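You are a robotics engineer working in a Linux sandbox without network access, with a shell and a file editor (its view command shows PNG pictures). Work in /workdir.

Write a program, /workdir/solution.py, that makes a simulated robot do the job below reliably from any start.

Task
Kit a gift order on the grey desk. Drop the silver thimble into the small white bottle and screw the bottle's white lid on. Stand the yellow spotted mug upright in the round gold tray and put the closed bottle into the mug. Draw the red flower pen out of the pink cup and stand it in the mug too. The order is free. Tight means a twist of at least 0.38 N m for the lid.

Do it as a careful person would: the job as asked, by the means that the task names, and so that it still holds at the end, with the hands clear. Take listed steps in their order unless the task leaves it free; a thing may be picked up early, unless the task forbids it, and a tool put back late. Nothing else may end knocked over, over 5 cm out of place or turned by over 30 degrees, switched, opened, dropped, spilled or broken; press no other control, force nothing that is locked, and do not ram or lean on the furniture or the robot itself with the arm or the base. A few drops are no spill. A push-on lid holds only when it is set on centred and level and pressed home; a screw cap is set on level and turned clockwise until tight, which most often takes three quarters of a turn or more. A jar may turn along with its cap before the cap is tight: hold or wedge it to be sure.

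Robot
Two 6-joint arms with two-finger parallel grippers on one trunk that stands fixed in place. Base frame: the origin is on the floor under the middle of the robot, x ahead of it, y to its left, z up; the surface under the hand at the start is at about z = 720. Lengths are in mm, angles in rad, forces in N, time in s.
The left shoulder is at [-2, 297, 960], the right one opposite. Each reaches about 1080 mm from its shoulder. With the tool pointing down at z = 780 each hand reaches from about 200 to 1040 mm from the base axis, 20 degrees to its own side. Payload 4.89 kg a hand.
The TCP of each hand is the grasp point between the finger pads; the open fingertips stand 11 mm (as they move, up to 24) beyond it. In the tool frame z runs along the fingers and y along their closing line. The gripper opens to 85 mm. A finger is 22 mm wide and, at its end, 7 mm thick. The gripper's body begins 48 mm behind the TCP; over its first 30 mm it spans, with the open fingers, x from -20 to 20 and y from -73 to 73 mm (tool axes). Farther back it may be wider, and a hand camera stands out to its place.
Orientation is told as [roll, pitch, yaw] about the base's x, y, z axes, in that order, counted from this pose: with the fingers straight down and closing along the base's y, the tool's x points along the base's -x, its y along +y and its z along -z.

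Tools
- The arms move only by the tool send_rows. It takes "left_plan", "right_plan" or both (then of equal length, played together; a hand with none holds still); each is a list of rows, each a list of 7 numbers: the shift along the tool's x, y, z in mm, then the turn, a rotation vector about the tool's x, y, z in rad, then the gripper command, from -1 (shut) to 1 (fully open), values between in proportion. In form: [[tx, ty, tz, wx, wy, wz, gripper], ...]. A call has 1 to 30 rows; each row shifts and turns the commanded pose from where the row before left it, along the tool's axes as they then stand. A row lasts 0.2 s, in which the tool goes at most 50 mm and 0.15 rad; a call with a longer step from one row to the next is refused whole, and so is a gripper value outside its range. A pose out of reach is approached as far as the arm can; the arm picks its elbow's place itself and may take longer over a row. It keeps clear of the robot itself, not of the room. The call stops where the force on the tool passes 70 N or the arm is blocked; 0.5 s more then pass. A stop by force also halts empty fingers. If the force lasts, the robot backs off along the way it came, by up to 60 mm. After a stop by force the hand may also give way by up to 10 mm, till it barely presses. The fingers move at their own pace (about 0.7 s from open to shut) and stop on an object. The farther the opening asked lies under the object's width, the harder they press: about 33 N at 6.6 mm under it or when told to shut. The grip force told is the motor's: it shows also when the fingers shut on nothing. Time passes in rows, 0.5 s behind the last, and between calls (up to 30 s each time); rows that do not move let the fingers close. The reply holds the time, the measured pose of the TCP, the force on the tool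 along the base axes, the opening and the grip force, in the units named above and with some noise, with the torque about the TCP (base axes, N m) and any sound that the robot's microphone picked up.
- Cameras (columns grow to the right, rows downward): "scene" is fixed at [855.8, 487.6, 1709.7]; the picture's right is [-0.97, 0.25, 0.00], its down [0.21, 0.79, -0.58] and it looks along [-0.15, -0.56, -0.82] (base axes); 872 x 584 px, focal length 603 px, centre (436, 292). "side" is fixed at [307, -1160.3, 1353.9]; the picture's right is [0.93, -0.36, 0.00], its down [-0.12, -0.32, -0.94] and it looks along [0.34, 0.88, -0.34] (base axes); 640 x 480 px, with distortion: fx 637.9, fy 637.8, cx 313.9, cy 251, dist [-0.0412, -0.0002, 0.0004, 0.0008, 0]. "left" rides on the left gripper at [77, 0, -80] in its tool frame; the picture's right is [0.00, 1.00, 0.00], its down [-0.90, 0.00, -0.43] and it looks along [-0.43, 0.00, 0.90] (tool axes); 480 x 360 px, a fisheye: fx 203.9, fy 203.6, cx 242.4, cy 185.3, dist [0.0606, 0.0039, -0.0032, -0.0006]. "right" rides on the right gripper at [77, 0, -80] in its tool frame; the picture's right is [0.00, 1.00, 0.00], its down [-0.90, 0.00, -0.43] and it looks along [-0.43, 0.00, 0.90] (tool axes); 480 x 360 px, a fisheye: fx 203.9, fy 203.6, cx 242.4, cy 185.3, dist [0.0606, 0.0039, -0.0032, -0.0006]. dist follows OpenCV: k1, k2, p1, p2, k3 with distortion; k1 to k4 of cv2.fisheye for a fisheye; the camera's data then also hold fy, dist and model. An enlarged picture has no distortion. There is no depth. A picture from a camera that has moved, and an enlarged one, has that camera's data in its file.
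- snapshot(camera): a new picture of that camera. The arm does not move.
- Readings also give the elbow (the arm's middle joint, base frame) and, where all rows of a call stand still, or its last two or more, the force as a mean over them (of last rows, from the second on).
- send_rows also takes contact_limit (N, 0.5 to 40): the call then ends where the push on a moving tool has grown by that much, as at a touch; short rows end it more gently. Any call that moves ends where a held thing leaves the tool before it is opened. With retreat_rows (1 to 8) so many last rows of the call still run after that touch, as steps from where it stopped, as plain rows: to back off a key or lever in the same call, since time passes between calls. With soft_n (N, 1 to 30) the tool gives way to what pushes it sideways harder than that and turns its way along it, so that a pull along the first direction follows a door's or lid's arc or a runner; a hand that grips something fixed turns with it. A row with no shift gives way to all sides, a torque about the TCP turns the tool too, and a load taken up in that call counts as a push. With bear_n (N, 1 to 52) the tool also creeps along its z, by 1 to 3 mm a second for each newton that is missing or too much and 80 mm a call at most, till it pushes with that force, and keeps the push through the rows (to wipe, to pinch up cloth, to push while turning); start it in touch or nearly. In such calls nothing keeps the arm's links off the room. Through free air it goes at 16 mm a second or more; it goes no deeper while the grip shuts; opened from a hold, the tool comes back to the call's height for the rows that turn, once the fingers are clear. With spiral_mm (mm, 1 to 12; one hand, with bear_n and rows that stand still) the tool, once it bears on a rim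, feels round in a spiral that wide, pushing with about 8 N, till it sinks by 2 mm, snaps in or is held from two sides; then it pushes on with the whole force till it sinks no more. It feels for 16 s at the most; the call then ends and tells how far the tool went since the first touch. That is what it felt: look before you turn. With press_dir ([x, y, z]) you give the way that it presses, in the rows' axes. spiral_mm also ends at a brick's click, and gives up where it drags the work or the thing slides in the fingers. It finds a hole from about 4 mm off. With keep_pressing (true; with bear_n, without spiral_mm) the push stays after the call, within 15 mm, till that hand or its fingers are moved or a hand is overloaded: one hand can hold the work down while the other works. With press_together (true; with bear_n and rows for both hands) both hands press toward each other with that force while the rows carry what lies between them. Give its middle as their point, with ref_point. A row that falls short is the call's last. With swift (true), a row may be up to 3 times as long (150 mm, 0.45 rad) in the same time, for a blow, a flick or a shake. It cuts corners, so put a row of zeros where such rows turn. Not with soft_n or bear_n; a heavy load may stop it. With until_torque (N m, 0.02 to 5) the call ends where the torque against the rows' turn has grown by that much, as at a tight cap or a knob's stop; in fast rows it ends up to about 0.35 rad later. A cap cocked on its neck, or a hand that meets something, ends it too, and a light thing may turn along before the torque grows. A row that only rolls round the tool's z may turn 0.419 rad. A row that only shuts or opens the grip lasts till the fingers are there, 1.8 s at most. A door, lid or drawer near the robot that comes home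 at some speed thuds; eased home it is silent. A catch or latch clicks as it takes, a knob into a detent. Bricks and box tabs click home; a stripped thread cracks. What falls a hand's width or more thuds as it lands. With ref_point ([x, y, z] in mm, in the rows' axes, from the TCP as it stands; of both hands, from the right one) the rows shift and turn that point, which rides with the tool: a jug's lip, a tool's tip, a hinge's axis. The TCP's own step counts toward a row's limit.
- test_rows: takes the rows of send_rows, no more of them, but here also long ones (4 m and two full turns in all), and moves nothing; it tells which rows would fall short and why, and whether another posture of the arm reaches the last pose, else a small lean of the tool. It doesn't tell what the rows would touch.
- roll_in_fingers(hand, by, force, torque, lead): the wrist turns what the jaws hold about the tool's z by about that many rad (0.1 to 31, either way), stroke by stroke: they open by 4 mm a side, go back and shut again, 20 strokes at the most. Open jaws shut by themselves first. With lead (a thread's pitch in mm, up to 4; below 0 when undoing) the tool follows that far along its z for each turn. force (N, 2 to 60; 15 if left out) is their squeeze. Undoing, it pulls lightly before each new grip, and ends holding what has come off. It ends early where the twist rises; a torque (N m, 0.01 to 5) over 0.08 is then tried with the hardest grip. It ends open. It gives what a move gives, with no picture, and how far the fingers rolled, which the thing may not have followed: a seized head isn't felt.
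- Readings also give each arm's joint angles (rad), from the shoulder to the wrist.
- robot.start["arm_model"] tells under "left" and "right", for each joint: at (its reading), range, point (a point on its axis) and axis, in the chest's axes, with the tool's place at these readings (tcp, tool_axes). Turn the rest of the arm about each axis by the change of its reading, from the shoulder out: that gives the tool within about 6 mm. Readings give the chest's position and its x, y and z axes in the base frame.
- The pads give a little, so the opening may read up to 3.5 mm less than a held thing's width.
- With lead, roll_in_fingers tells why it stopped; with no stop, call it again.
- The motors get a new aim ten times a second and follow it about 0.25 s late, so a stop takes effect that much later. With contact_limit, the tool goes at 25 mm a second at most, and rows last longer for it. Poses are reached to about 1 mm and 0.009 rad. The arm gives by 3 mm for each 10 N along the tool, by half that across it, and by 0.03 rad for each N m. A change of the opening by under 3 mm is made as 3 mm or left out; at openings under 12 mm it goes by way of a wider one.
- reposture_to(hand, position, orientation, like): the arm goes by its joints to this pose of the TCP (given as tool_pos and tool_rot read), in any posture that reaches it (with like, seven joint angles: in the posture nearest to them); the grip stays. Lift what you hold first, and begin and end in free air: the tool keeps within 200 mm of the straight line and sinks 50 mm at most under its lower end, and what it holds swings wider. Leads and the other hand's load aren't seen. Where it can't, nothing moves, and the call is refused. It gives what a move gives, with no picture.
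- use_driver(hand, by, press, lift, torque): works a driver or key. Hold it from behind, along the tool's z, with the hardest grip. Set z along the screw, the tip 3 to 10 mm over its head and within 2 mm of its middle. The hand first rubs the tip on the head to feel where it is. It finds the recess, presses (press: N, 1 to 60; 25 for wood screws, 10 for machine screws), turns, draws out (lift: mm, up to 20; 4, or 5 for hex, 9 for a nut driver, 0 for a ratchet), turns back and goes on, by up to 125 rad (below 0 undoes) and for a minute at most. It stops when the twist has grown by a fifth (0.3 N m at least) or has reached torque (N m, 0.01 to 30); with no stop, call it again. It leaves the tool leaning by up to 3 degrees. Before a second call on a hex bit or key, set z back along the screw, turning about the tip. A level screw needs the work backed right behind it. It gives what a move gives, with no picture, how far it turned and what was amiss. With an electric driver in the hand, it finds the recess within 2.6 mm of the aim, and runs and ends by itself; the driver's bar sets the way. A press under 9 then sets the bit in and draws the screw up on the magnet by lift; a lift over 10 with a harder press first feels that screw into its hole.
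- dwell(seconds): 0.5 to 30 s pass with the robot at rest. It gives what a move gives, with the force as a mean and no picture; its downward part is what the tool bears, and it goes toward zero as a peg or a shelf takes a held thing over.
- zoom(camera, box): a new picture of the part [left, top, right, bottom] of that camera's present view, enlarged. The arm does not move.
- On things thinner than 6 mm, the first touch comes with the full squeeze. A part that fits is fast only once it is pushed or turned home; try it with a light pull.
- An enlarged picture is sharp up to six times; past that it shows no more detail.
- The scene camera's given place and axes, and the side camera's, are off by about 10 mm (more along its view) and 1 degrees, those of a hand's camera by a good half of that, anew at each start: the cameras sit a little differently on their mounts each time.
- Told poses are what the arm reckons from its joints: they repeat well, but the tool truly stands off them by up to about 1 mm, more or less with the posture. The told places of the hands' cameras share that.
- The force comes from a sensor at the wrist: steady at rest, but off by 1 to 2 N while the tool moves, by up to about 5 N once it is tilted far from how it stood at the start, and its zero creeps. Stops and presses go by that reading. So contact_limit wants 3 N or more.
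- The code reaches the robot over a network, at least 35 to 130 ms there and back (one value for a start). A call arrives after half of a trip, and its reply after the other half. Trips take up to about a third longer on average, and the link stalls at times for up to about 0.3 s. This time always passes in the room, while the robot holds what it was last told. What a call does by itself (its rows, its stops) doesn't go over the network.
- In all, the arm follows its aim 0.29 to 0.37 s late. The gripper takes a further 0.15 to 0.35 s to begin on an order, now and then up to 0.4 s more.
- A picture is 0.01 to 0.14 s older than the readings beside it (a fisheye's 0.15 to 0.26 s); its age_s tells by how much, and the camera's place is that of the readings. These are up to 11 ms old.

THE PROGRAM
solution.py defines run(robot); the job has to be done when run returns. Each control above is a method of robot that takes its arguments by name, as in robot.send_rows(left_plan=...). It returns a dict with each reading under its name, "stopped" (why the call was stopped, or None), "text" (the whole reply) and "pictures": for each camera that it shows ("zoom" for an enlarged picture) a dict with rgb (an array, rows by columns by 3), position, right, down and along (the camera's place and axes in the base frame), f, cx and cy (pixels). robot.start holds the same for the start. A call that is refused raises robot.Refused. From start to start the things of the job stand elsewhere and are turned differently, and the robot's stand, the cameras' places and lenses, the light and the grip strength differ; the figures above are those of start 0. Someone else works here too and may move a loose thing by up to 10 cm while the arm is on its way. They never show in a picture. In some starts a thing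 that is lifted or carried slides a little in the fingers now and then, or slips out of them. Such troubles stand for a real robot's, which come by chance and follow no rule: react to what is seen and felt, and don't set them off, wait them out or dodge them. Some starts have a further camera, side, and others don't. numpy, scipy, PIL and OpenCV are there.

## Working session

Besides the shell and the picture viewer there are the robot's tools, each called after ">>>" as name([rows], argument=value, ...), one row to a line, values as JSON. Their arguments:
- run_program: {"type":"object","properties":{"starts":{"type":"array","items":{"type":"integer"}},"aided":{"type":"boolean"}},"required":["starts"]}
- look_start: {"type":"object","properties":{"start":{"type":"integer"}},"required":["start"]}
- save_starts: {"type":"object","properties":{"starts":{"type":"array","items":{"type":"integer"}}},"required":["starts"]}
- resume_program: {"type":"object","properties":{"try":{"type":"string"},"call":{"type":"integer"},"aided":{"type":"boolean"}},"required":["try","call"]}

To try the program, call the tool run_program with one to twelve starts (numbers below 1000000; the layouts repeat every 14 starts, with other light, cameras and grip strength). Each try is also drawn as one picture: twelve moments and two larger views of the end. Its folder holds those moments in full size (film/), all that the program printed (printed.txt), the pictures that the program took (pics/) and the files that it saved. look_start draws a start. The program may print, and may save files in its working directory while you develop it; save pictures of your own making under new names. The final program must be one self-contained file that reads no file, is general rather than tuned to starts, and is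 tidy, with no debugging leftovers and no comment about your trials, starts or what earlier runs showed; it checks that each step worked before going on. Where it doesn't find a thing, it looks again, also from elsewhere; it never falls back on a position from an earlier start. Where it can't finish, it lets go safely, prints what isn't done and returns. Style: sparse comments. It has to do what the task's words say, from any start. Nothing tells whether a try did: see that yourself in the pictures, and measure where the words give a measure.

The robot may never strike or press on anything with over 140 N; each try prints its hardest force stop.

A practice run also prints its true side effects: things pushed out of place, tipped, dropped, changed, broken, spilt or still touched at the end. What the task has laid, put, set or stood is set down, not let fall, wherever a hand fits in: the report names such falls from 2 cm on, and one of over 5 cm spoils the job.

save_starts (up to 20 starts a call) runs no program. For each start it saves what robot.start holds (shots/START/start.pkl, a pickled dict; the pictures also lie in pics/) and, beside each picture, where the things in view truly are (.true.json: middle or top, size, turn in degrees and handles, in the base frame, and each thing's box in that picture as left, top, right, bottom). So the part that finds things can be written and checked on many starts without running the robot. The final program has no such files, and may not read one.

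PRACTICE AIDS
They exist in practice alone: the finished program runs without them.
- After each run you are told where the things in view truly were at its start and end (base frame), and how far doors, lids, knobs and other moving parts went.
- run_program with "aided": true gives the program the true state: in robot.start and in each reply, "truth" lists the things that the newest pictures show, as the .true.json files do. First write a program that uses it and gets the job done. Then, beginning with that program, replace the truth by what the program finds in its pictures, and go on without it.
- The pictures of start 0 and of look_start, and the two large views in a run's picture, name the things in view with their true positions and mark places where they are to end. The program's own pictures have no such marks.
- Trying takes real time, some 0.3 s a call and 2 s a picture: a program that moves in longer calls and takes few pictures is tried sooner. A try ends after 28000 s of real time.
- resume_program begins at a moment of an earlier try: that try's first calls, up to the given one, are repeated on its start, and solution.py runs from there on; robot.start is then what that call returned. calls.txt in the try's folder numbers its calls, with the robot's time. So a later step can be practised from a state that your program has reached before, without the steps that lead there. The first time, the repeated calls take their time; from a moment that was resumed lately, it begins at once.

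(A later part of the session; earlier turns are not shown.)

>>> run_program(starts=[54,55,56,57,58,59,60,61,62,63,64,65])

```text
start 54: the program ran to its end; ended at 595 s after 368 calls; force stops 0; side effects: none; picture: runs/053_start54/film.png
truly, at the start (base frame, mm): thimble middle [503.0, -122.0, 751.0], turned 80.0 degrees; calcium bottle middle [772.0, -216.0, 775.0], turned -57.0 degrees; mug middle [895.0, -258.0, 795.0], turned -45.0 degrees; coin dish middle [900.0, 110.0, 752.0], turned -171.0 degrees; flower pen middle [874.0, -458.0, 830.0], turned -22.0 degrees; scanner lid middle [577.0, -637.0, 880.0], turned to -0.0 degrees (shut 0.0, open 65.0); printer ink door middle [456.0, -569.0, 813.0], turned to -0.0 degrees (shut 0.0, open 85.0); ink cartridge middle [488.0, -601.0, 804.0], turned -135.0 degrees; lid middle [707.0, -70.0, 747.0], turned -45.0 degrees; printer middle [548.0, -661.0, 854.0], turned -135.0 degrees; printer power key middle [374.0, -730.0, 872.0], slid to -0.0 (shut 0.0, open 2.0); printer copy key middle [398.0, -754.0, 872.0], slid to -0.0 (shut 0.0, open 2.0); printer scan key middle [423.0, -779.0, 872.0], slid to -0.0 (shut 0.0, open 2.0); memo pad middle [767.0, -342.0, 758.0], turned -33.0 degrees; memo pad middle [764.0, -339.0, 746.0], turned -45.0 degrees
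truly, at the end (base frame, mm): thimble middle [901.0, 113.0, 765.0], turned 69.0 degrees; calcium bottle middle [899.0, 118.0, 785.0], turned -69.0 degrees; mug middle [908.0, 101.0, 801.0], turned -48.0 degrees; coin dish middle [900.0, 110.0, 752.0], turned -171.0 degrees; flower pen middle [915.0, 94.0, 838.0], turned 57.0 degrees; printer ink door middle [456.0, -569.0, 813.0], turned to -0.0 degrees (shut 0.0, open 85.0); scanner lid middle [577.0, -637.0, 880.0], turned to -0.0 degrees (shut 0.0, open 65.0); ink cartridge middle [488.0, -601.0, 804.0], turned -135.0 degrees; printer power key middle [374.0, -730.0, 872.0], slid to -0.0 (shut 0.0, open 2.0); printer middle [548.0, -661.0, 854.0], turned -135.0 degrees; printer copy key middle [398.0, -754.0, 872.0], slid to -0.0 (shut 0.0, open 2.0); memo pad middle [767.0, -342.0, 758.0], turned -33.0 degrees; memo pad middle [764.0, -339.0, 746.0], turned -45.0 degrees; printer scan key middle [423.0, -779.0, 872.0], slid to -0.0 (shut 0.0, open 2.0)
truly, parts that move: scanner lid turns from 0 (shut) to 65 (open) degrees: -0 at the start, -0 to -0 on the way, -0 at the end; printer ink door turns from 0 (shut) to 85 (open) degrees: -0 at the start, -0 to -0 on the way, -0 at the end; printer power key slides from 0 (shut) to 2 (open) mm: -0 at the start, -0 to -0 on the way, -0 at the end; printer copy key slides from 0 (shut) to 2 (open) mm: -0 at the start, -0 to -0 on the way, -0 at the end; printer scan key slides from 0 (shut) to 2 (open) mm: -0 at the start, -0 to -0 on the way, -0 at the end; monitor power key slides from 0 (shut) to 2 (open) mm: -0 at the start, -0 to -0 on the way, -0 at the end; top desk drawer slides from 0 (shut) to 336 (open) mm: 0 at the start, 0 to 0 on the way, 0 at the end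; keyboard tray slides from 0 (shut) to 250 (open) mm: 0 at the start, 0 to 0 on the way, 0 at the end
Trouble: the right hand missed the thimble.
The gift order is kitted.

start 55: the program ran to its end; ended at 560 s after 365 calls; force stops 0; side effects: none; picture: runs/053_start55/film.png
truly, at the start (base frame, mm): thimble middle [510.0, -196.0, 751.0], turned -18.0 degrees; calcium bottle middle [603.0, -316.0, 775.0], turned -32.0 degrees; mug middle [860.0, -294.0, 795.0], turned -45.0 degrees; coin dish middle [792.0, -31.0, 752.0], turned -88.0 degrees; flower pen middle [838.0, -494.0, 830.0], turned -22.0 degrees; scanner lid middle [542.0, -672.0, 880.0], turned to -0.0 degrees (shut 0.0, open 65.0); printer ink door middle [421.0, -604.0, 813.0], turned to -0.0 degrees (shut 0.0, open 85.0); printer power key middle [338.0, -765.0, 872.0], slid to -0.0 (shut 0.0, open 2.0); printer copy key middle [363.0, -790.0, 872.0], slid to -0.0 (shut 0.0, open 2.0); lid middle [672.0, -106.0, 747.0], turned -45.0 degrees; printer middle [513.0, -696.0, 854.0], turned -135.0 degrees; printer scan key middle [388.0, -814.0, 872.0], slid to -0.0 (shut 0.0, open 2.0)
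truly, at the end (base frame, mm): thimble middle [799.0, -21.0, 765.0], turned 26.0 degrees; calcium bottle middle [794.0, -24.0, 785.0], turned -29.0 degrees; mug middle [804.0, -40.0, 801.0], turned -50.0 degrees; coin dish middle [792.0, -31.0, 752.0], turned -88.0 degrees; flower pen middle [810.0, -49.0, 839.0], turned 56.0 degrees; printer ink door middle [421.0, -604.0, 813.0], turned to -0.0 degrees (shut 0.0, open 85.0); scanner lid middle [542.0, -672.0, 880.0], turned to -0.0 degrees (shut 0.0, open 65.0); ink cartridge middle [453.0, -636.0, 804.0], turned -135.0 degrees; memo pad middle [731.0, -377.0, 758.0], turned -33.0 degrees; memo pad middle [728.0, -374.0, 746.0], turned -45.0 degrees; printer middle [513.0, -696.0, 854.0], turned -135.0 degrees; printer power key middle [338.0, -765.0, 872.0], slid to -0.0 (shut 0.0, open 2.0)
truly, parts that move: scanner lid turns from 0 (shut) to 65 (open) degrees: -0 at the start, -0 to -0 on the way, -0 at the end; printer ink door turns from 0 (shut) to 85 (open) degrees: -0 at the start, -0 to -0 on the way, -0 at the end; printer power key slides from 0 (shut) to 2 (open) mm: -0 at the start, -0 to -0 on the way, -0 at the end; printer copy key slides from 0 (shut) to 2 (open) mm: -0 at the start, -0 to -0 on the way, -0 at the end; printer scan key slides from 0 (shut) to 2 (open) mm: -0 at the start, -0 to -0 on the way, -0 at the end; monitor power key slides from 0 (shut) to 2 (open) mm: -0 at the start, -0 to -0 on the way, -0 at the end; keyboard tray slides from 0 (shut) to 250 (open) mm: 0 at the start, 0 to 0 on the way, 0 at the end
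The gift order is kitted.

start 56: the program ran to its end; ended at 653 s after 401 calls; force stops 0; side effects: none; picture: runs/053_start56/film.png
truly, at the start (base frame, mm): thimble middle [581.0, -145.0, 751.0], turned -90.0 degrees; calcium bottle middle [673.0, -156.0, 775.0], turned 147.0 degrees; mug middle [931.0, -223.0, 795.0], turned -45.0 degrees; coin dish middle [988.0, 181.0, 752.0], turned 110.0 degrees; flower pen middle [909.0, -423.0, 830.0], turned -22.0 degrees; printer ink door middle [491.0, -533.0, 813.0], turned to -0.0 degrees (shut 0.0, open 85.0); scanner lid middle [612.0, -601.0, 880.0], turned to -0.0 degrees (shut 0.0, open 65.0); ink cartridge middle [523.0, -565.0, 804.0], turned -135.0 degrees
truly, at the end (base frame, mm): thimble middle [698.0, -24.0, 756.0], turned 33.0 degrees; calcium bottle middle [700.0, -23.0, 779.0], turned 153.0 degrees; mug middle [711.0, -38.0, 795.0], turned -46.0 degrees; coin dish middle [988.0, 181.0, 752.0], turned 110.0 degrees; flower pen middle [909.0, -423.0, 830.0], turned -22.0 degrees; pen cup middle [938.0, -428.0, 795.0], turned -45.0 degrees; small pail middle [1032.0, -311.0, 817.0], turned -75.0 degrees; memo pad middle [802.0, -307.0, 758.0], turned -33.0 degrees; memo pad middle [799.0, -304.0, 746.0], turned -45.0 degrees; tape dispenser middle [1068.0, -586.0, 776.0], turned -35.0 degrees; scanner lid middle [612.0, -601.0, 880.0], turned to -0.0 degrees (shut 0.0, open 65.0); monitor middle [1160.0, -45.0, 947.0], turned -123.0 degrees; printer middle [583.0, -625.0, 854.0], turned -135.0 degrees; monitor power key middle [1080.0, -81.0, 758.0], slid to -0.0 (shut 0.0, open 2.0)
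truly, parts that move: printer ink door turns from 0 (shut) to 85 (open) degrees: -0 at the start, -0 to -0 on the way, -0 at the end; scanner lid turns from 0 (shut) to 65 (open) degrees: -0 at the start, -0 to -0 on the way, -0 at the end; monitor power key slides from 0 (shut) to 2 (open) mm: -0 at the start, -0 to -0 on the way, -0 at the end; printer power key slides from 0 (shut) to 2 (open) mm: -0 at the start, -0 to -0 on the way, -0 at the end; printer copy key slides from 0 (shut) to 2 (open) mm: -0 at the start, -0 to -0 on the way, -0 at the end; printer scan key slides from 0 (shut) to 2 (open) mm: -0 at the start, -0 to -0 on the way, -0 at the end; top desk drawer slides from 0 (shut) to 336 (open) mm: 0 at the start, 0 to 0 on the way, 0 at the end; keyboard tray slides from 0 (shut) to 250 (open) mm: 0 at the start, 0 to 0 on the way, 0 at the end
Trouble: the cup was moved.
Trouble: the cup was moved.
Trouble: the cup was moved.
Trouble: the cup was moved.
Trouble: the cup was moved.
Trouble: the cup was moved.
Trouble: the cup was moved.
Stopped: the cup was moved. Not done: stand the pen in the mug; stand the mug in the tray; check the finished order.

start 57: the program ran to its end; ended at 546 s after 356 calls; force stops 0; side effects: none; picture: runs/053_start57/film.png
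truly, at the start (base frame, mm): thimble middle [686.0, -120.0, 751.0], turned 125.0 degrees; calcium bottle middle [755.0, -286.0, 775.0], turned 50.0 degrees; mug middle [931.0, -294.0, 795.0], turned -45.0 degrees; coin dish middle [897.0, 49.0, 752.0], turned 73.0 degrees; flower pen middle [909.0, -494.0, 830.0], turned -22.0 degrees; scanner lid middle [612.0, -672.0, 880.0], turned to -0.0 degrees (shut 0.0, open 65.0); printer ink door middle [491.0, -604.0, 813.0], turned to -0.0 degrees (shut 0.0, open 85.0); ink cartridge middle [523.0, -636.0, 804.0], turned -135.0 degrees; memo pad middle [802.0, -378.0, 758.0], turned -33.0 degrees; memo pad middle [799.0, -375.0, 746.0], turned -45.0 degrees; printer middle [583.0, -696.0, 854.0], turned -135.0 degrees; lid middle [742.0, -106.0, 747.0], turned -45.0 degrees; pen cup middle [938.0, -499.0, 795.0], turned -45.0 degrees
truly, at the end (base frame, mm): thimble middle [897.0, 62.0, 765.0], turned 157.0 degrees; calcium bottle middle [895.0, 56.0, 785.0], turned 49.0 degrees; mug middle [904.0, 39.0, 801.0], turned -52.0 degrees; coin dish middle [897.0, 49.0, 752.0], turned 73.0 degrees; flower pen middle [909.0, 30.0, 839.0], turned 53.0 degrees; printer ink door middle [491.0, -604.0, 813.0], turned to -0.0 degrees (shut 0.0, open 85.0); ink cartridge middle [523.0, -636.0, 804.0], turned -135.0 degrees; scanner lid middle [612.0, -672.0, 880.0], turned to -0.0 degrees (shut 0.0, open 65.0); printer power key middle [409.0, -765.0, 872.0], slid to -0.0 (shut 0.0, open 2.0); printer middle [583.0, -696.0, 854.0], turned -135.0 degrees; printer copy key middle [433.0, -790.0, 872.0], slid to -0.0 (shut 0.0, open 2.0); memo pad middle [802.0, -378.0, 758.0], turned -33.0 degrees
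truly, parts that move: scanner lid turns from 0 (shut) to 65 (open) degrees: -0 at the start, -0 to -0 on the way, -0 at the end; printer ink door turns from 0 (shut) to 85 (open) degrees: -0 at the start, -0 to -0 on the way, -0 at the end; monitor power key slides from 0 (shut) to 2 (open) mm: -0 at the start, -0 to -0 on the way, -0 at the end; printer power key slides from 0 (shut) to 2 (open) mm: -0 at the start, -0 to -0 on the way, -0 at the end; printer copy key slides from 0 (shut) to 2 (open) mm: -0 at the start, -0 to -0 on the way, -0 at the end; top desk drawer slides from 0 (shut) to 336 (open) mm: 0 at the start, 0 to 0 on the way, 0 at the end; keyboard tray slides from 0 (shut) to 250 (open) mm: 0 at the start, 0 to 0 on the way, 0 at the end
The gift order is kitted.

start 58: the program ran to its end; ended at 554 s after 338 calls; force stops 0; side effects: none; picture: runs/053_start58/film.png
truly, at the start (base frame, mm): thimble middle [612.0, -104.0, 751.0], turned 69.0 degrees; calcium bottle middle [630.0, -167.0, 775.0], turned 120.0 degrees; mug middle [895.0, -258.0, 795.0], turned -45.0 degrees; coin dish middle [869.0, 103.0, 752.0], turned 153.0 degrees; flower pen middle [874.0, -458.0, 830.0], turned -22.0 degrees; scanner lid middle [577.0, -637.0, 880.0], turned to -0.0 degrees (shut 0.0, open 65.0); printer ink door middle [456.0, -569.0, 813.0], turned to -0.0 degrees (shut 0.0, open 85.0); ink cartridge middle [488.0, -601.0, 804.0], turned -135.0 degrees; memo pad middle [767.0, -342.0, 758.0], turned -33.0 degrees; memo pad middle [764.0, -339.0, 746.0], turned -45.0 degrees; printer middle [548.0, -661.0, 854.0], turned -135.0 degrees; lid middle [707.0, -70.0, 747.0], turned -45.0 degrees; printer power key middle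 [374.0, -730.0, 872.0], slid to -0.0 (shut 0.0, open 2.0)
truly, at the end (base frame, mm): thimble middle [871.0, 109.0, 762.0], turned 122.0 degrees; calcium bottle middle [870.0, 110.0, 785.0], turned 109.0 degrees; mug middle [879.0, 94.0, 801.0], turned -48.0 degrees; coin dish middle [869.0, 103.0, 752.0], turned 153.0 degrees; flower pen middle [885.0, 87.0, 838.0], turned 59.0 degrees; printer ink door middle [456.0, -569.0, 813.0], turned to -0.0 degrees (shut 0.0, open 85.0); scanner lid middle [577.0, -637.0, 880.0], turned to -0.0 degrees (shut 0.0, open 65.0); ink cartridge middle [488.0, -601.0, 804.0], turned -135.0 degrees; printer power key middle [374.0, -730.0, 872.0], slid to -0.0 (shut 0.0, open 2.0); printer middle [548.0, -661.0, 854.0], turned -135.0 degrees; printer copy key middle [398.0, -754.0, 872.0], slid to -0.0 (shut 0.0, open 2.0); memo pad middle [767.0, -342.0, 758.0], turned -33.0 degrees; memo pad middle [764.0, -339.0, 746.0], turned -45.0 degrees; printer scan key middle [423.0, -779.0, 872.0], slid to -0.0 (shut 0.0, open 2.0)
truly, parts that move: scanner lid turns from 0 (shut) to 65 (open) degrees: -0 at the start, -0 to -0 on the way, -0 at the end; printer ink door turns from 0 (shut) to 85 (open) degrees: -0 at the start, -0 to -0 on the way, -0 at the end; printer power key slides from 0 (shut) to 2 (open) mm: -0 at the start, -0 to -0 on the way, -0 at the end; monitor power key slides from 0 (shut) to 2 (open) mm: -0 at the start, -0 to -0 on the way, -0 at the end; printer copy key slides from 0 (shut) to 2 (open) mm: -0 at the start, -0 to -0 on the way, -0 at the end; printer scan key slides from 0 (shut) to 2 (open) mm: -0 at the start, -0 to -0 on the way, -0 at the end; top desk drawer slides from 0 (shut) to 336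 (open) mm: 0 at the start, 0 to 0 on the way, 0 at the end; keyboard tray slides from 0 (shut) to 250 (open) mm: 0 at the start, 0 to 0 on the way, 0 at the end
The gift order is kitted.

start 59: the program ran to its end; ended at 594 s after 394 calls; force stops 0; side effects: none; picture: runs/053_start59/film.png
truly, at the start (base frame, mm): thimble middle [558.0, -168.0, 751.0], turned 45.0 degrees; calcium bottle middle [776.0, -147.0, 775.0], turned 136.0 degrees; mug middle [833.0, -244.0, 795.0], turned 133.0 degrees; coin dish middle [905.0, 106.0, 752.0], turned -165.0 degrees; flower pen middle [873.0, -459.0, 830.0], turned -22.0 degrees; scanner lid middle [577.0, -637.0, 880.0], turned to -0.0 degrees (shut 0.0, open 65.0); printer ink door middle [456.0, -569.0, 813.0], turned to -0.0 degrees (shut 0.0, open 85.0); ink cartridge middle [488.0, -601.0, 804.0], turned -135.0 degrees; lid middle [707.0, -71.0, 747.0], turned -45.0 degrees; memo pad middle [767.0, -342.0, 758.0], turned -33.0 degrees; printer middle [548.0, -661.0, 854.0], turned -135.0 degrees; memo pad middle [764.0, -339.0, 746.0], turned -45.0 degrees; pen cup middle [902.0, -464.0, 795.0], turned -45.0 degrees
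truly, at the end (base frame, mm): thimble middle [906.0, 120.0, 765.0], turned 71.0 degrees; calcium bottle middle [902.0, 118.0, 785.0], turned 129.0 degrees; mug middle [892.0, 120.0, 801.0], turned 131.0 degrees; coin dish middle [905.0, 105.0, 752.0], turned -165.0 degrees; flower pen middle [820.0, 68.0, 769.0], turned 70.0 degrees; printer ink door middle [456.0, -569.0, 813.0], turned to -0.0 degrees (shut 0.0, open 85.0); scanner lid middle [577.0, -637.0, 880.0], turned to -0.0 degrees (shut 0.0, open 65.0); ink cartridge middle [488.0, -601.0, 804.0], turned -135.0 degrees; printer power key middle [373.0, -730.0, 872.0], slid to -0.0 (shut 0.0, open 2.0); printer middle [548.0, -661.0, 854.0], turned -135.0 degrees; printer copy key middle [398.0, -754.0, 872.0], slid to -0.0 (shut 0.0, open 2.0); memo pad middle [767.0, -342.0, 758.0], turned -33.0 degrees; memo pad middle [764.0, -339.0, 746.0], turned -45.0 degrees; printer scan key middle [423.0, -779.0, 872.0], slid to -0.0 (shut 0.0, open 2.0)
truly, parts that move: scanner lid turns from 0 (shut) to 65 (open) degrees: -0 at the start, -0 to -0 on the way, -0 at the end; printer ink door turns from 0 (shut) to 85 (open) degrees: -0 at the start, -0 to -0 on the way, -0 at the end; monitor power key slides from 0 (shut) to 2 (open) mm: -0 at the start, -0 to -0 on the way, -0 at the end; printer power key slides from 0 (shut) to 2 (open) mm: -0 at the start, -0 to -0 on the way, -0 at the end; printer copy key slides from 0 (shut) to 2 (open) mm: -0 at the start, -0 to -0 on the way, -0 at the end; printer scan key slides from 0 (shut) to 2 (open) mm: -0 at the start, -0 to -0 on the way, -0 at the end; top desk drawer slides from 0 (shut) to 336 (open) mm: 0 at the start, 0 to 0 on the way, 0 at the end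; keyboard tray slides from 0 (shut) to 250 (open) mm: 0 at the start, 0 to 0 on the way, 0 at the end
Trouble: the right hand missed the thimble.
Trouble: the mug slipped out of the left hand.
The gift order is kitted.

start 60: the program ran to its end; ended at 985 s after 801 calls; force stops 0; side effects: desk mug tipped; flower pen on the floor; desk mug was dropped, not set down; mug was let fall 15 cm into its place; picture: runs/053_start60/film.png
truly, at the start (base frame, mm): thimble middle [694.0, -143.0, 751.0], turned -46.0 degrees; calcium bottle middle [706.0, -270.0, 775.0], turned -143.0 degrees; mug middle [895.0, -258.0, 795.0], turned -45.0 degrees; coin dish middle [803.0, 44.0, 752.0], turned -160.0 degrees; flower pen middle [874.0, -458.0, 830.0], turned -22.0 degrees; scanner lid middle [577.0, -637.0, 880.0], turned to -0.0 degrees (shut 0.0, open 65.0); printer ink door middle [456.0, -569.0, 813.0], turned to -0.0 degrees (shut 0.0, open 85.0); ink cartridge middle [488.0, -601.0, 804.0], turned -135.0 degrees; lid middle [707.0, -70.0, 747.0], turned -45.0 degrees; printer middle [548.0, -661.0, 854.0], turned -135.0 degrees; printer power key middle [374.0, -730.0, 872.0], slid to -0.0 (shut 0.0, open 2.0); printer copy key middle [398.0, -754.0, 872.0], slid to -0.0 (shut 0.0, open 2.0); printer scan key middle [423.0, -779.0, 872.0], slid to -0.0 (shut 0.0, open 2.0)
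truly, at the end (base frame, mm): thimble middle [679.0, -23.0, 756.0], turned -120.0 degrees; calcium bottle middle [678.0, -24.0, 764.0], turned -110.0 degrees; mug middle [667.0, -31.0, 793.0], turned -105.0 degrees; coin dish middle [803.0, 44.0, 752.0], turned -160.0 degrees; flower pen middle [223.0, 213.0, 9.0], turned -58.0 degrees; lid middle [647.0, -14.0, 763.0], turned 63.0 degrees; printer ink door middle [456.0, -569.0, 813.0], turned to -0.0 degrees (shut 0.0, open 85.0); scanner lid middle [577.0, -637.0, 880.0], turned to -0.0 degrees (shut 0.0, open 65.0); memo pad middle [767.0, -342.0, 758.0], turned -33.0 degrees; ink cartridge middle [488.0, -601.0, 804.0], turned -135.0 degrees; memo pad middle [764.0, -339.0, 746.0], turned -45.0 degrees; printer power key middle [374.0, -730.0, 872.0], slid to -0.0 (shut 0.0, open 2.0); printer middle [548.0, -661.0, 854.0], turned -135.0 degrees; printer copy key middle [398.0, -754.0, 872.0], slid to -0.0 (shut 0.0, open 2.0); monitor power key middle [1044.0, -116.0, 758.0], slid to -0.0 (shut 0.0, open 2.0); small pail middle [997.0, -346.0, 817.0], turned -75.0 degrees
truly, parts that move: scanner lid turns from 0 (shut) to 65 (open) degrees: -0 at the start, -0 to -0 on the way, -0 at the end; printer ink door turns from 0 (shut) to 85 (open) degrees: -0 at the start, -0 to -0 on the way, -0 at the end; printer power key slides from 0 (shut) to 2 (open) mm: -0 at the start, -0 to -0 on the way, -0 at the end; printer copy key slides from 0 (shut) to 2 (open) mm: -0 at the start, -0 to -0 on the way, -0 at the end; printer scan key slides from 0 (shut) to 2 (open) mm: -0 at the start, -0 to -0 on the way, -0 at the end; monitor power key slides from 0 (shut) to 2 (open) mm: -0 at the start, -0 to -0 on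 the way, -0 at the end; top desk drawer slides from 0 (shut) to 336 (open) mm: 0 at the start, 0 to 0 on the way, 0 at the end; keyboard tray slides from 0 (shut) to 250 (open) mm: 0 at the start, 0 to 0 on the way, 0 at the end
Trouble: the mug slipped out of the left hand.
Trouble: did not find the mug.
Trouble: the mug does not stay put.
Trouble: did not find the mug.
Trouble: did not find the mug.
Trouble: did not find the mug.
Trouble: did not find the mug.
Stopped: did not find the mug. Not done: stand the mug in the tray; check the finished order.

start 61: the program ran to its end; ended at 548 s after 343 calls; force stops 0; side effects: none; picture: runs/053_start61/film.png
truly, at the start (base frame, mm): thimble middle [696.0, -176.0, 751.0], turned 18.0 degrees; calcium bottle middle [850.0, -116.0, 775.0], turned 83.0 degrees; mug middle [966.0, -258.0, 795.0], turned -45.0 degrees; coin dish middle [957.0, 126.0, 752.0], turned 9.0 degrees; flower pen middle [944.0, -458.0, 830.0], turned -22.0 degrees; printer ink door middle [527.0, -569.0, 813.0], turned to -0.0 degrees (shut 0.0, open 85.0); scanner lid middle [648.0, -637.0, 880.0], turned to -0.0 degrees (shut 0.0, open 65.0); ink cartridge middle [559.0, -601.0, 804.0], turned -135.0 degrees; lid middle [778.0, -70.0, 747.0], turned -45.0 degrees
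truly, at the end (base frame, mm): thimble middle [956.0, 133.0, 762.0], turned 65.0 degrees; calcium bottle middle [954.0, 133.0, 785.0], turned 77.0 degrees; mug middle [966.0, 116.0, 801.0], turned -47.0 degrees; coin dish middle [957.0, 126.0, 752.0], turned 9.0 degrees; flower pen middle [974.0, 110.0, 839.0], turned 66.0 degrees; printer ink door middle [527.0, -569.0, 813.0], turned to -0.0 degrees (shut 0.0, open 85.0); ink cartridge middle [559.0, -601.0, 804.0], turned -135.0 degrees; scanner lid middle [648.0, -637.0, 880.0], turned to -0.0 degrees (shut 0.0, open 65.0); printer power key middle [444.0, -730.0, 872.0], slid to -0.0 (shut 0.0, open 2.0); printer copy key middle [469.0, -754.0, 872.0], slid to -0.0 (shut 0.0, open 2.0); printer middle [619.0, -661.0, 854.0], turned -135.0 degrees; printer scan key middle [494.0, -779.0, 872.0], slid to -0.0 (shut 0.0, open 2.0)
truly, parts that move: printer ink door turns from 0 (shut) to 85 (open) degrees: -0 at the start, -0 to -0 on the way, -0 at the end; scanner lid turns from 0 (shut) to 65 (open) degrees: -0 at the start, -0 to -0 on the way, -0 at the end; monitor power key slides from 0 (shut) to 2 (open) mm: -0 at the start, -0 to -0 on the way, -0 at the end; printer power key slides from 0 (shut) to 2 (open) mm: -0 at the start, -0 to -0 on the way, -0 at the end; printer copy key slides from 0 (shut) to 2 (open) mm: -0 at the start, -0 to -0 on the way, -0 at the end; printer scan key slides from 0 (shut) to 2 (open) mm: -0 at the start, -0 to -0 on the way, -0 at the end; top desk drawer slides from 0 (shut) to 336 (open) mm: 0 at the start, 0 to 0 on the way, 0 at the end; keyboard tray slides from 0 (shut) to 250 (open) mm: 0 at the start, 0 to 0 on the way, 0 at the end
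The gift order is kitted.

start 62: the program ran to its end; ended at 566 s after 345 calls; force stops 0; side effects: none; picture: runs/053_start62/film.png
truly, at the start (base frame, mm): thimble middle [785.0, -141.0, 751.0], turned 17.0 degrees; calcium bottle middle [513.0, -129.0, 775.0], turned -94.0 degrees; mug middle [895.0, -259.0, 795.0], turned -45.0 degrees; coin dish middle [928.0, 74.0, 752.0], turned -133.0 degrees; flower pen middle [873.0, -459.0, 830.0], turned -22.0 degrees; scanner lid middle [577.0, -637.0, 880.0], turned to -0.0 degrees (shut 0.0, open 65.0); memo pad middle [767.0, -342.0, 758.0], turned -33.0 degrees; lid middle [707.0, -71.0, 747.0], turned -45.0 degrees; memo pad middle [764.0, -339.0, 746.0], turned -45.0 degrees; printer ink door middle [456.0, -569.0, 813.0], turned to -0.0 degrees (shut 0.0, open 85.0); pen cup middle [902.0, -464.0, 795.0], turned -45.0 degrees; printer middle [548.0, -661.0, 854.0], turned -135.0 degrees
truly, at the end (base frame, mm): thimble middle [926.0, 75.0, 765.0], turned 16.0 degrees; calcium bottle middle [926.0, 80.0, 785.0], turned -95.0 degrees; mug middle [937.0, 64.0, 801.0], turned -46.0 degrees; coin dish middle [928.0, 74.0, 752.0], turned -133.0 degrees; flower pen middle [942.0, 53.0, 839.0], turned 57.0 degrees; printer ink door middle [456.0, -569.0, 813.0], turned to -0.0 degrees (shut 0.0, open 85.0); scanner lid middle [577.0, -637.0, 880.0], turned to -0.0 degrees (shut 0.0, open 65.0); ink cartridge middle [488.0, -601.0, 804.0], turned -135.0 degrees; printer power key middle [373.0, -730.0, 872.0], slid to -0.0 (shut 0.0, open 2.0); printer middle [548.0, -661.0, 854.0], turned -135.0 degrees; printer copy key middle [398.0, -754.0, 872.0], slid to -0.0 (shut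 0.0, open 2.0); memo pad middle [767.0, -342.0, 758.0], turned -33.0 degrees; memo pad middle [764.0, -339.0, 746.0], turned -45.0 degrees; printer scan key middle [423.0, -779.0, 872.0], slid to -0.0 (shut 0.0, open 2.0)
truly, parts that move: scanner lid turns from 0 (shut) to 65 (open) degrees: -0 at the start, -0 to -0 on the way, -0 at the end; printer ink door turns from 0 (shut) to 85 (open) degrees: -0 at the start, -0 to -0 on the way, -0 at the end; monitor power key slides from 0 (shut) to 2 (open) mm: -0 at the start, -0 to -0 on the way, -0 at the end; printer power key slides from 0 (shut) to 2 (open) mm: -0 at the start, -0 to -0 on the way, -0 at the end; printer copy key slides from 0 (shut) to 2 (open) mm: -0 at the start, -0 to -0 on the way, -0 at the end; printer scan key slides from 0 (shut) to 2 (open) mm: -0 at the start, -0 to -0 on the way, -0 at the end; top desk drawer slides from 0 (shut) to 336 (open) mm: 0 at the start, 0 to 0 on the way, 0 at the end; keyboard tray slides from 0 (shut) to 250 (open) mm: 0 at the start, 0 to 0 on the way, 0 at the end
The gift order is kitted.

start 63: the program ran to its end; ended at 676 s after 427 calls; force stops 0; side effects: none; picture: runs/053_start63/film.png
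truly, at the start (base frame, mm): thimble middle [750.0, -218.0, 751.0], turned -69.0 degrees; calcium bottle middle [745.0, -135.0, 775.0], turned 169.0 degrees; mug middle [895.0, -258.0, 795.0], turned -45.0 degrees; coin dish middle [931.0, 107.0, 752.0], turned 129.0 degrees; flower pen middle [874.0, -458.0, 830.0], turned -22.0 degrees; scanner lid middle [577.0, -637.0, 880.0], turned to -0.0 degrees (shut 0.0, open 65.0); printer ink door middle [456.0, -569.0, 813.0], turned to -0.0 degrees (shut 0.0, open 85.0); ink cartridge middle [488.0, -601.0, 804.0], turned -135.0 degrees; lid middle [707.0, -70.0, 747.0], turned -45.0 degrees; printer middle [548.0, -661.0, 854.0], turned -135.0 degrees; printer power key middle [374.0, -730.0, 872.0], slid to -0.0 (shut 0.0, open 2.0); printer copy key middle [398.0, -754.0, 872.0], slid to -0.0 (shut 0.0, open 2.0); printer scan key middle [423.0, -779.0, 872.0], slid to -0.0 (shut 0.0, open 2.0)
truly, at the end (base frame, mm): thimble middle [931.0, 130.0, 765.0], turned 92.0 degrees; calcium bottle middle [931.0, 123.0, 785.0], turned 155.0 degrees; mug middle [940.0, 101.0, 801.0], turned -46.0 degrees; coin dish middle [931.0, 107.0, 752.0], turned 129.0 degrees; flower pen middle [951.0, 105.0, 836.0], turned 57.0 degrees; printer ink door middle [456.0, -569.0, 813.0], turned to -0.0 degrees (shut 0.0, open 85.0); scanner lid middle [577.0, -637.0, 880.0], turned to -0.0 degrees (shut 0.0, open 65.0); ink cartridge middle [488.0, -601.0, 804.0], turned -135.0 degrees; printer power key middle [374.0, -730.0, 872.0], slid to -0.0 (shut 0.0, open 2.0); printer middle [548.0, -661.0, 854.0], turned -135.0 degrees; printer copy key middle [398.0, -754.0, 872.0], slid to -0.0 (shut 0.0, open 2.0); memo pad middle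 [767.0, -342.0, 758.0], turned -33.0 degrees; memo pad middle [764.0, -339.0, 746.0], turned -45.0 degrees; printer scan key middle [423.0, -779.0, 872.0], slid to -0.0 (shut 0.0, open 2.0)
truly, parts that move: scanner lid turns from 0 (shut) to 65 (open) degrees: -0 at the start, -0 to -0 on the way, -0 at the end; printer ink door turns from 0 (shut) to 85 (open) degrees: -0 at the start, -0 to -0 on the way, -0 at the end; printer power key slides from 0 (shut) to 2 (open) mm: -0 at the start, -0 to -0 on the way, -0 at the end; printer copy key slides from 0 (shut) to 2 (open) mm: -0 at the start, -0 to -0 on the way, -0 at the end; printer scan key slides from 0 (shut) to 2 (open) mm: -0 at the start, -0 to -0 on the way, -0 at the end; monitor power key slides from 0 (shut) to 2 (open) mm: -0 at the start, -0 to -0 on the way, -0 at the end; top desk drawer slides from 0 (shut) to 336 (open) mm: 0 at the start, 0 to 0 on the way, 0 at the end; keyboard tray slides from 0 (shut) to 250 (open) mm: 0 at the start, 0 to 0 on the way, 0 at the end
Trouble: the right hand came to bear on something.
Trouble: the bottle is not where it was set down.
Trouble: the right hand came to bear on something.
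Trouble: the mug slipped out of the left hand.
The gift order is kitted.

start 64: the program ran to its end; ended at 596 s after 364 calls; force stops 0; side effects: none; picture: runs/053_start64/film.png
truly, at the start (base frame, mm): thimble middle [562.0, -165.0, 751.0], turned 91.0 degrees; calcium bottle middle [670.0, -273.0, 775.0], turned 85.0 degrees; mug middle [860.0, -294.0, 795.0], turned -45.0 degrees; coin dish middle [870.0, 31.0, 752.0], turned 138.0 degrees; flower pen middle [838.0, -494.0, 830.0], turned -22.0 degrees; scanner lid middle [542.0, -672.0, 880.0], turned to -0.0 degrees (shut 0.0, open 65.0); printer ink door middle [421.0, -604.0, 813.0], turned to -0.0 degrees (shut 0.0, open 85.0); ink cartridge middle [453.0, -636.0, 804.0], turned -135.0 degrees; memo pad middle [731.0, -377.0, 758.0], turned -33.0 degrees; printer middle [513.0, -696.0, 854.0], turned -135.0 degrees; memo pad middle [728.0, -374.0, 746.0], turned -45.0 degrees; printer power key middle [338.0, -765.0, 872.0], slid to -0.0 (shut 0.0, open 2.0); pen cup middle [867.0, -499.0, 795.0], turned -45.0 degrees; printer copy key middle [363.0, -790.0, 872.0], slid to -0.0 (shut 0.0, open 2.0)
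truly, at the end (base frame, mm): thimble middle [867.0, 35.0, 765.0], turned 86.0 degrees; calcium bottle middle [869.0, 38.0, 785.0], turned 64.0 degrees; mug middle [878.0, 22.0, 801.0], turned -48.0 degrees; coin dish middle [870.0, 31.0, 752.0], turned 138.0 degrees; flower pen middle [885.0, 15.0, 838.0], turned 58.0 degrees; printer ink door middle [421.0, -604.0, 813.0], turned to -0.0 degrees (shut 0.0, open 85.0); scanner lid middle [542.0, -672.0, 880.0], turned to -0.0 degrees (shut 0.0, open 65.0); ink cartridge middle [453.0, -636.0, 804.0], turned -135.0 degrees; memo pad middle [731.0, -377.0, 758.0], turned -33.0 degrees; memo pad middle [728.0, -374.0, 746.0], turned -45.0 degrees; printer middle [513.0, -696.0, 854.0], turned -135.0 degrees; printer power key middle [338.0, -765.0, 872.0], slid to -0.0 (shut 0.0, open 2.0)
truly, parts that move: scanner lid turns from 0 (shut) to 65 (open) degrees: -0 at the start, -0 to -0 on the way, -0 at the end; printer ink door turns from 0 (shut) to 85 (open) degrees: -0 at the start, -0 to -0 on the way, -0 at the end; printer power key slides from 0 (shut) to 2 (open) mm: -0 at the start, -0 to -0 on the way, -0 at the end; printer copy key slides from 0 (shut) to 2 (open) mm: -0 at the start, -0 to -0 on the way, -0 at the end; monitor power key slides from 0 (shut) to 2 (open) mm: -0 at the start, -0 to -0 on the way, -0 at the end; keyboard tray slides from 0 (shut) to 250 (open) mm: 0 at the start, 0 to 0 on the way, 0 at the end; top desk drawer slides from 0 (shut) to 336 (open) mm: 0 at the start, 0 to 0 on the way, 0 at the end
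The gift order is kitted.

start 65: the program ran to its end; ended at 561 s after 352 calls; force stops 0; side effects: none; picture: runs/053_start65/film.png
truly, at the start (base frame, mm): thimble middle [692.0, -307.0, 751.0], turned 67.0 degrees; calcium bottle middle [772.0, -210.0, 775.0], turned -136.0 degrees; mug middle [869.0, -292.0, 795.0], turned -40.0 degrees; coin dish middle [880.0, -24.0, 752.0], turned 92.0 degrees; flower pen middle [909.0, -494.0, 830.0], turned -22.0 degrees; printer ink door middle [491.0, -604.0, 813.0], turned to -0.0 degrees (shut 0.0, open 85.0); scanner lid middle [612.0, -672.0, 880.0], turned to -0.0 degrees (shut 0.0, open 65.0); ink cartridge middle [524.0, -636.0, 804.0], turned -135.0 degrees; printer power key middle [409.0, -765.0, 872.0], slid to -0.0 (shut 0.0, open 2.0); printer middle [583.0, -696.0, 854.0], turned -135.0 degrees; printer copy key middle [434.0, -790.0, 872.0], slid to -0.0 (shut 0.0, open 2.0); memo pad middle [802.0, -377.0, 758.0], turned -33.0 degrees; memo pad middle [799.0, -374.0, 746.0], turned -45.0 degrees
truly, at the end (base frame, mm): thimble middle [882.0, -15.0, 762.0], turned 13.0 degrees; calcium bottle middle [880.0, -19.0, 785.0], turned -137.0 degrees; mug middle [892.0, -32.0, 801.0], turned -38.0 degrees; coin dish middle [880.0, -24.0, 752.0], turned 92.0 degrees; flower pen middle [899.0, -43.0, 839.0], turned 59.0 degrees; printer ink door middle [491.0, -604.0, 813.0], turned to -0.0 degrees (shut 0.0, open 85.0); ink cartridge middle [524.0, -636.0, 804.0], turned -135.0 degrees; scanner lid middle [612.0, -672.0, 880.0], turned to -0.0 degrees (shut 0.0, open 65.0); printer power key middle [409.0, -765.0, 872.0], slid to -0.0 (shut 0.0, open 2.0); printer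 middle [583.0, -696.0, 854.0], turned -135.0 degrees; printer copy key middle [434.0, -790.0, 872.0], slid to -0.0 (shut 0.0, open 2.0); memo pad middle [802.0, -377.0, 758.0], turned -33.0 degrees
truly, parts that move: printer ink door turns from 0 (shut) to 85 (open) degrees: -0 at the start, -0 to -0 on the way, -0 at the end; scanner lid turns from 0 (shut) to 65 (open) degrees: -0 at the start, -0 to -0 on the way, -0 at the end; printer power key slides from 0 (shut) to 2 (open) mm: -0 at the start, -0 to -0 on the way, -0 at the end; printer copy key slides from 0 (shut) to 2 (open) mm: -0 at the start, -0 to -0 on the way, -0 at the end; monitor power key slides from 0 (shut) to 2 (open) mm: -0 at the start, -0 to -0 on the way, -0 at the end; top desk drawer slides from 0 (shut) to 336 (open) mm: 0 at the start, 0 to 0 on the way, 0 at the end; keyboard tray slides from 0 (shut) to 250 (open) mm: 0 at the start, 0 to 0 on the way, 0 at the end
The gift order is kitted.
```

View /workdir/runs/053_start60/film.png

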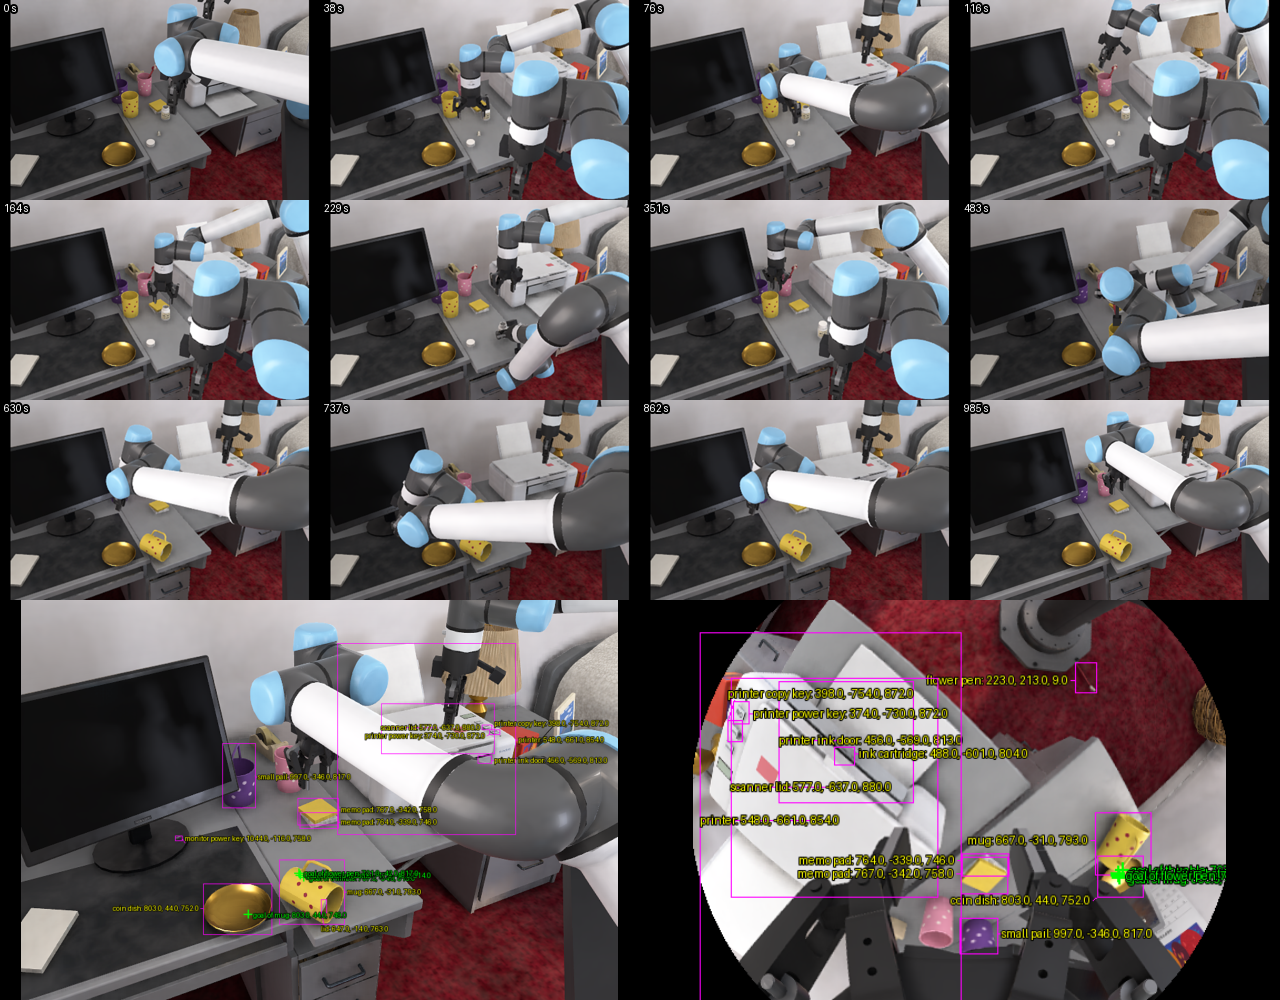

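View /workdir/runs/053_start59/film.png

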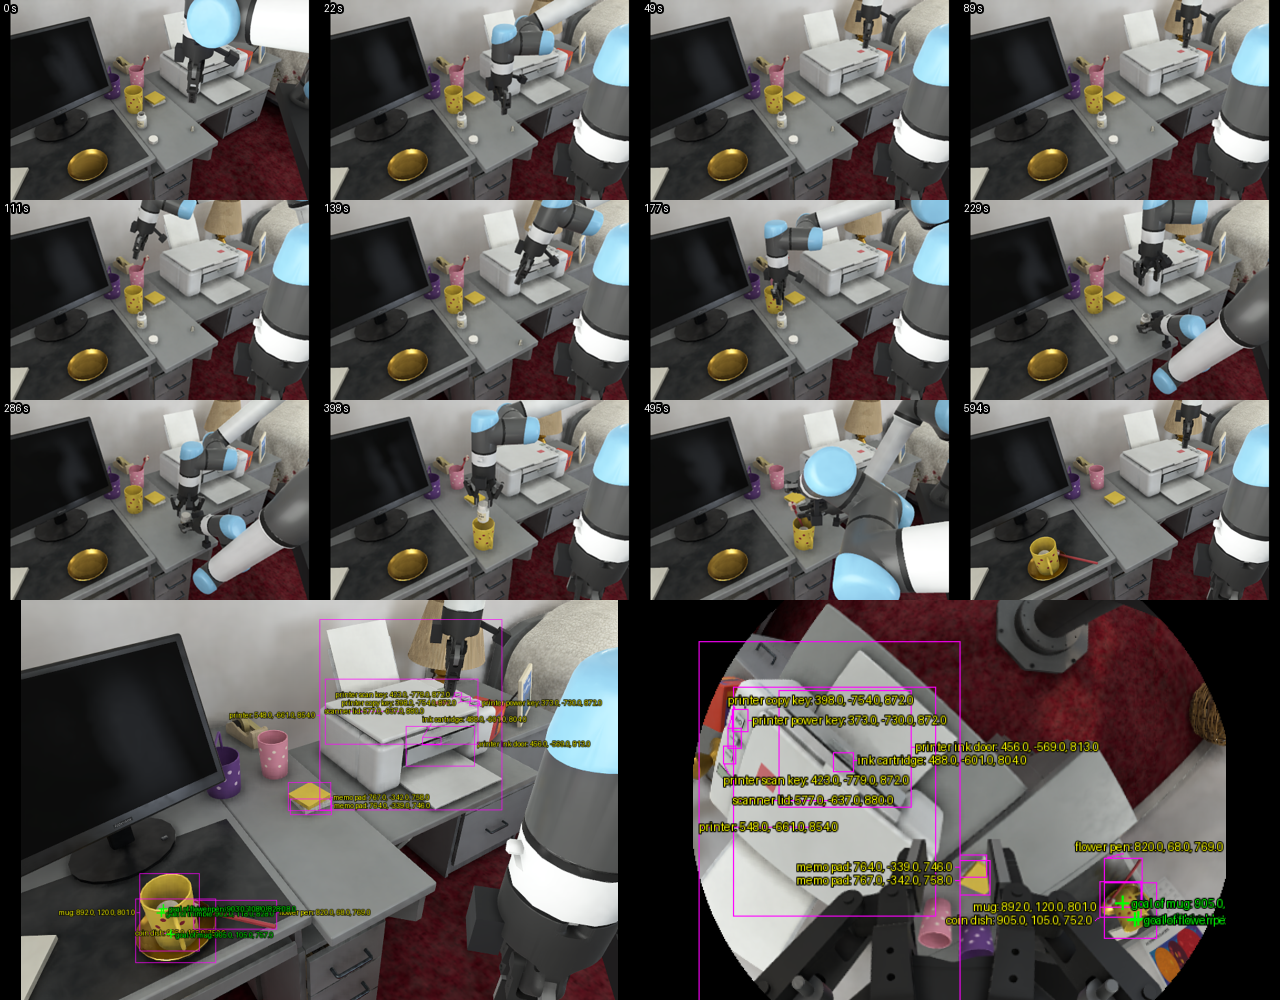

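```bash
cd /workdir/runs; for s in 56 59 60 63; do echo == $s; ls 053_start$s/pics | grep png | tail -45 | tr '\n' ' '; echo; ls 053_start$s/pics | wc -l; done; cat 053_start56/pics/$(ls 053_start56/pics | grep json | tail -1)
```

```text
== 56
308_zoom.png 311_zoom.png 312_zoom.png 319_zoom.png 325_zoom.png 326_zoom.png 333_zoom.png 334_zoom.png 341_zoom.png 342_zoom.png 347_zoom.png 353_zoom.png 354_zoom.png 360_zoom.png 361_zoom.png 365_zoom.png 366_zoom.png 370_zoom.png 373_zoom.png 374_zoom.png 378_zoom.png 379_zoom.png 384_zoom.png 385_zoom.png 391_zoom.png 397_zoom.png 398_zoom.png 402_zoom.png 403_zoom.png 408_zoom.png 409_zoom.png 413_zoom.png 417_zoom.png 418_zoom.png 422_zoom.png 423_zoom.png 426_zoom.png 427_zoom.png 433_zoom.png 436_zoom.png 437_zoom.png 441_zoom.png 442_zoom.png 447_zoom.png 448_zoom.png 
192
== 59
157_zoom.png 158_zoom.png 159_zoom.png 164_zoom.png 176_zoom.png 186_zoom.png 192_zoom.png 199_zoom.png 209_zoom.png 214_zoom.png 261_zoom.png 276_zoom.png 280_zoom.png 301_zoom.png 302_zoom.png 304_zoom.png 313_zoom.png 314_zoom.png 322_zoom.png 326_zoom.png 327_zoom.png 331_zoom.png 332_zoom.png 349_zoom.png 350_zoom.png 357_zoom.png 358_zoom.png 364_zoom.png 368_zoom.png 375_zoom.png 376_zoom.png 384_zoom.png 385_zoom.png 389_zoom.png 390_zoom.png 396_zoom.png 409_zoom.png 410_zoom.png 413_zoom.png 414_zoom.png 420_zoom.png 431_zoom.png 434_zoom.png 437_zoom.png 438_zoom.png 
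154
== 60
737_zoom.png 738_zoom.png 739_zoom.png 743_zoom.png 750_zoom.png 751_zoom.png 752_zoom.png 756_zoom.png 757_zoom.png 758_zoom.png 763_zoom.png 764_zoom.png 765_zoom.png 771_zoom.png 777_zoom.png 783_zoom.png 784_zoom.png 790_zoom.png 791_zoom.png 792_zoom.png 797_zoom.png 798_zoom.png 799_zoom.png 804_zoom.png 808_zoom.png 809_zoom.png 810_zoom.png 815_zoom.png 816_zoom.png 819_zoom.png 820_zoom.png 821_zoom.png 824_zoom.png 827_zoom.png 828_zoom.png 829_zoom.png 834_zoom.png 835_zoom.png 836_zoom.png 837_zoom.png 842_zoom.png 843_zoom.png 844_zoom.png 851_zoom.png 856_zoom.png 
464
== 63
171_zoom.png 190_zoom.png 191_zoom.png 197_zoom.png 209_zoom.png 221_zoom.png 227_zoom.png 232_zoom.png 242_zoom.png 244_zoom.png 288_zoom.png 303_zoom.png 310_zoom.png 325_zoom.png 326_zoom.png 329_zoom.png 341_zoom.png 342_zoom.png 347_zoom.png 351_zoom.png 352_zoom.png 356_zoom.png 357_zoom.png 372_zoom.png 373_zoom.png 384_zoom.png 385_zoom.png 393_zoom.png 396_zoom.png 401_zoom.png 402_zoom.png 413_zoom.png 414_zoom.png 417_zoom.png 418_zoom.png 424_zoom.png 439_zoom.png 440_zoom.png 446_zoom.png 447_zoom.png 453_zoom.png 465_zoom.png 468_zoom.png 473_zoom.png 474_zoom.png 
158
{"position": [825.8, -418.1, 1064.2], "right": [-0.0039, 1.0, -0.0016], "down": [0.7333, 0.004, 0.6799], "along": [0.6799, 0.0015, -0.7333], "f": 813.1, "cx": 222.6, "cy": 593.6, "age_s": 0.19}
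```

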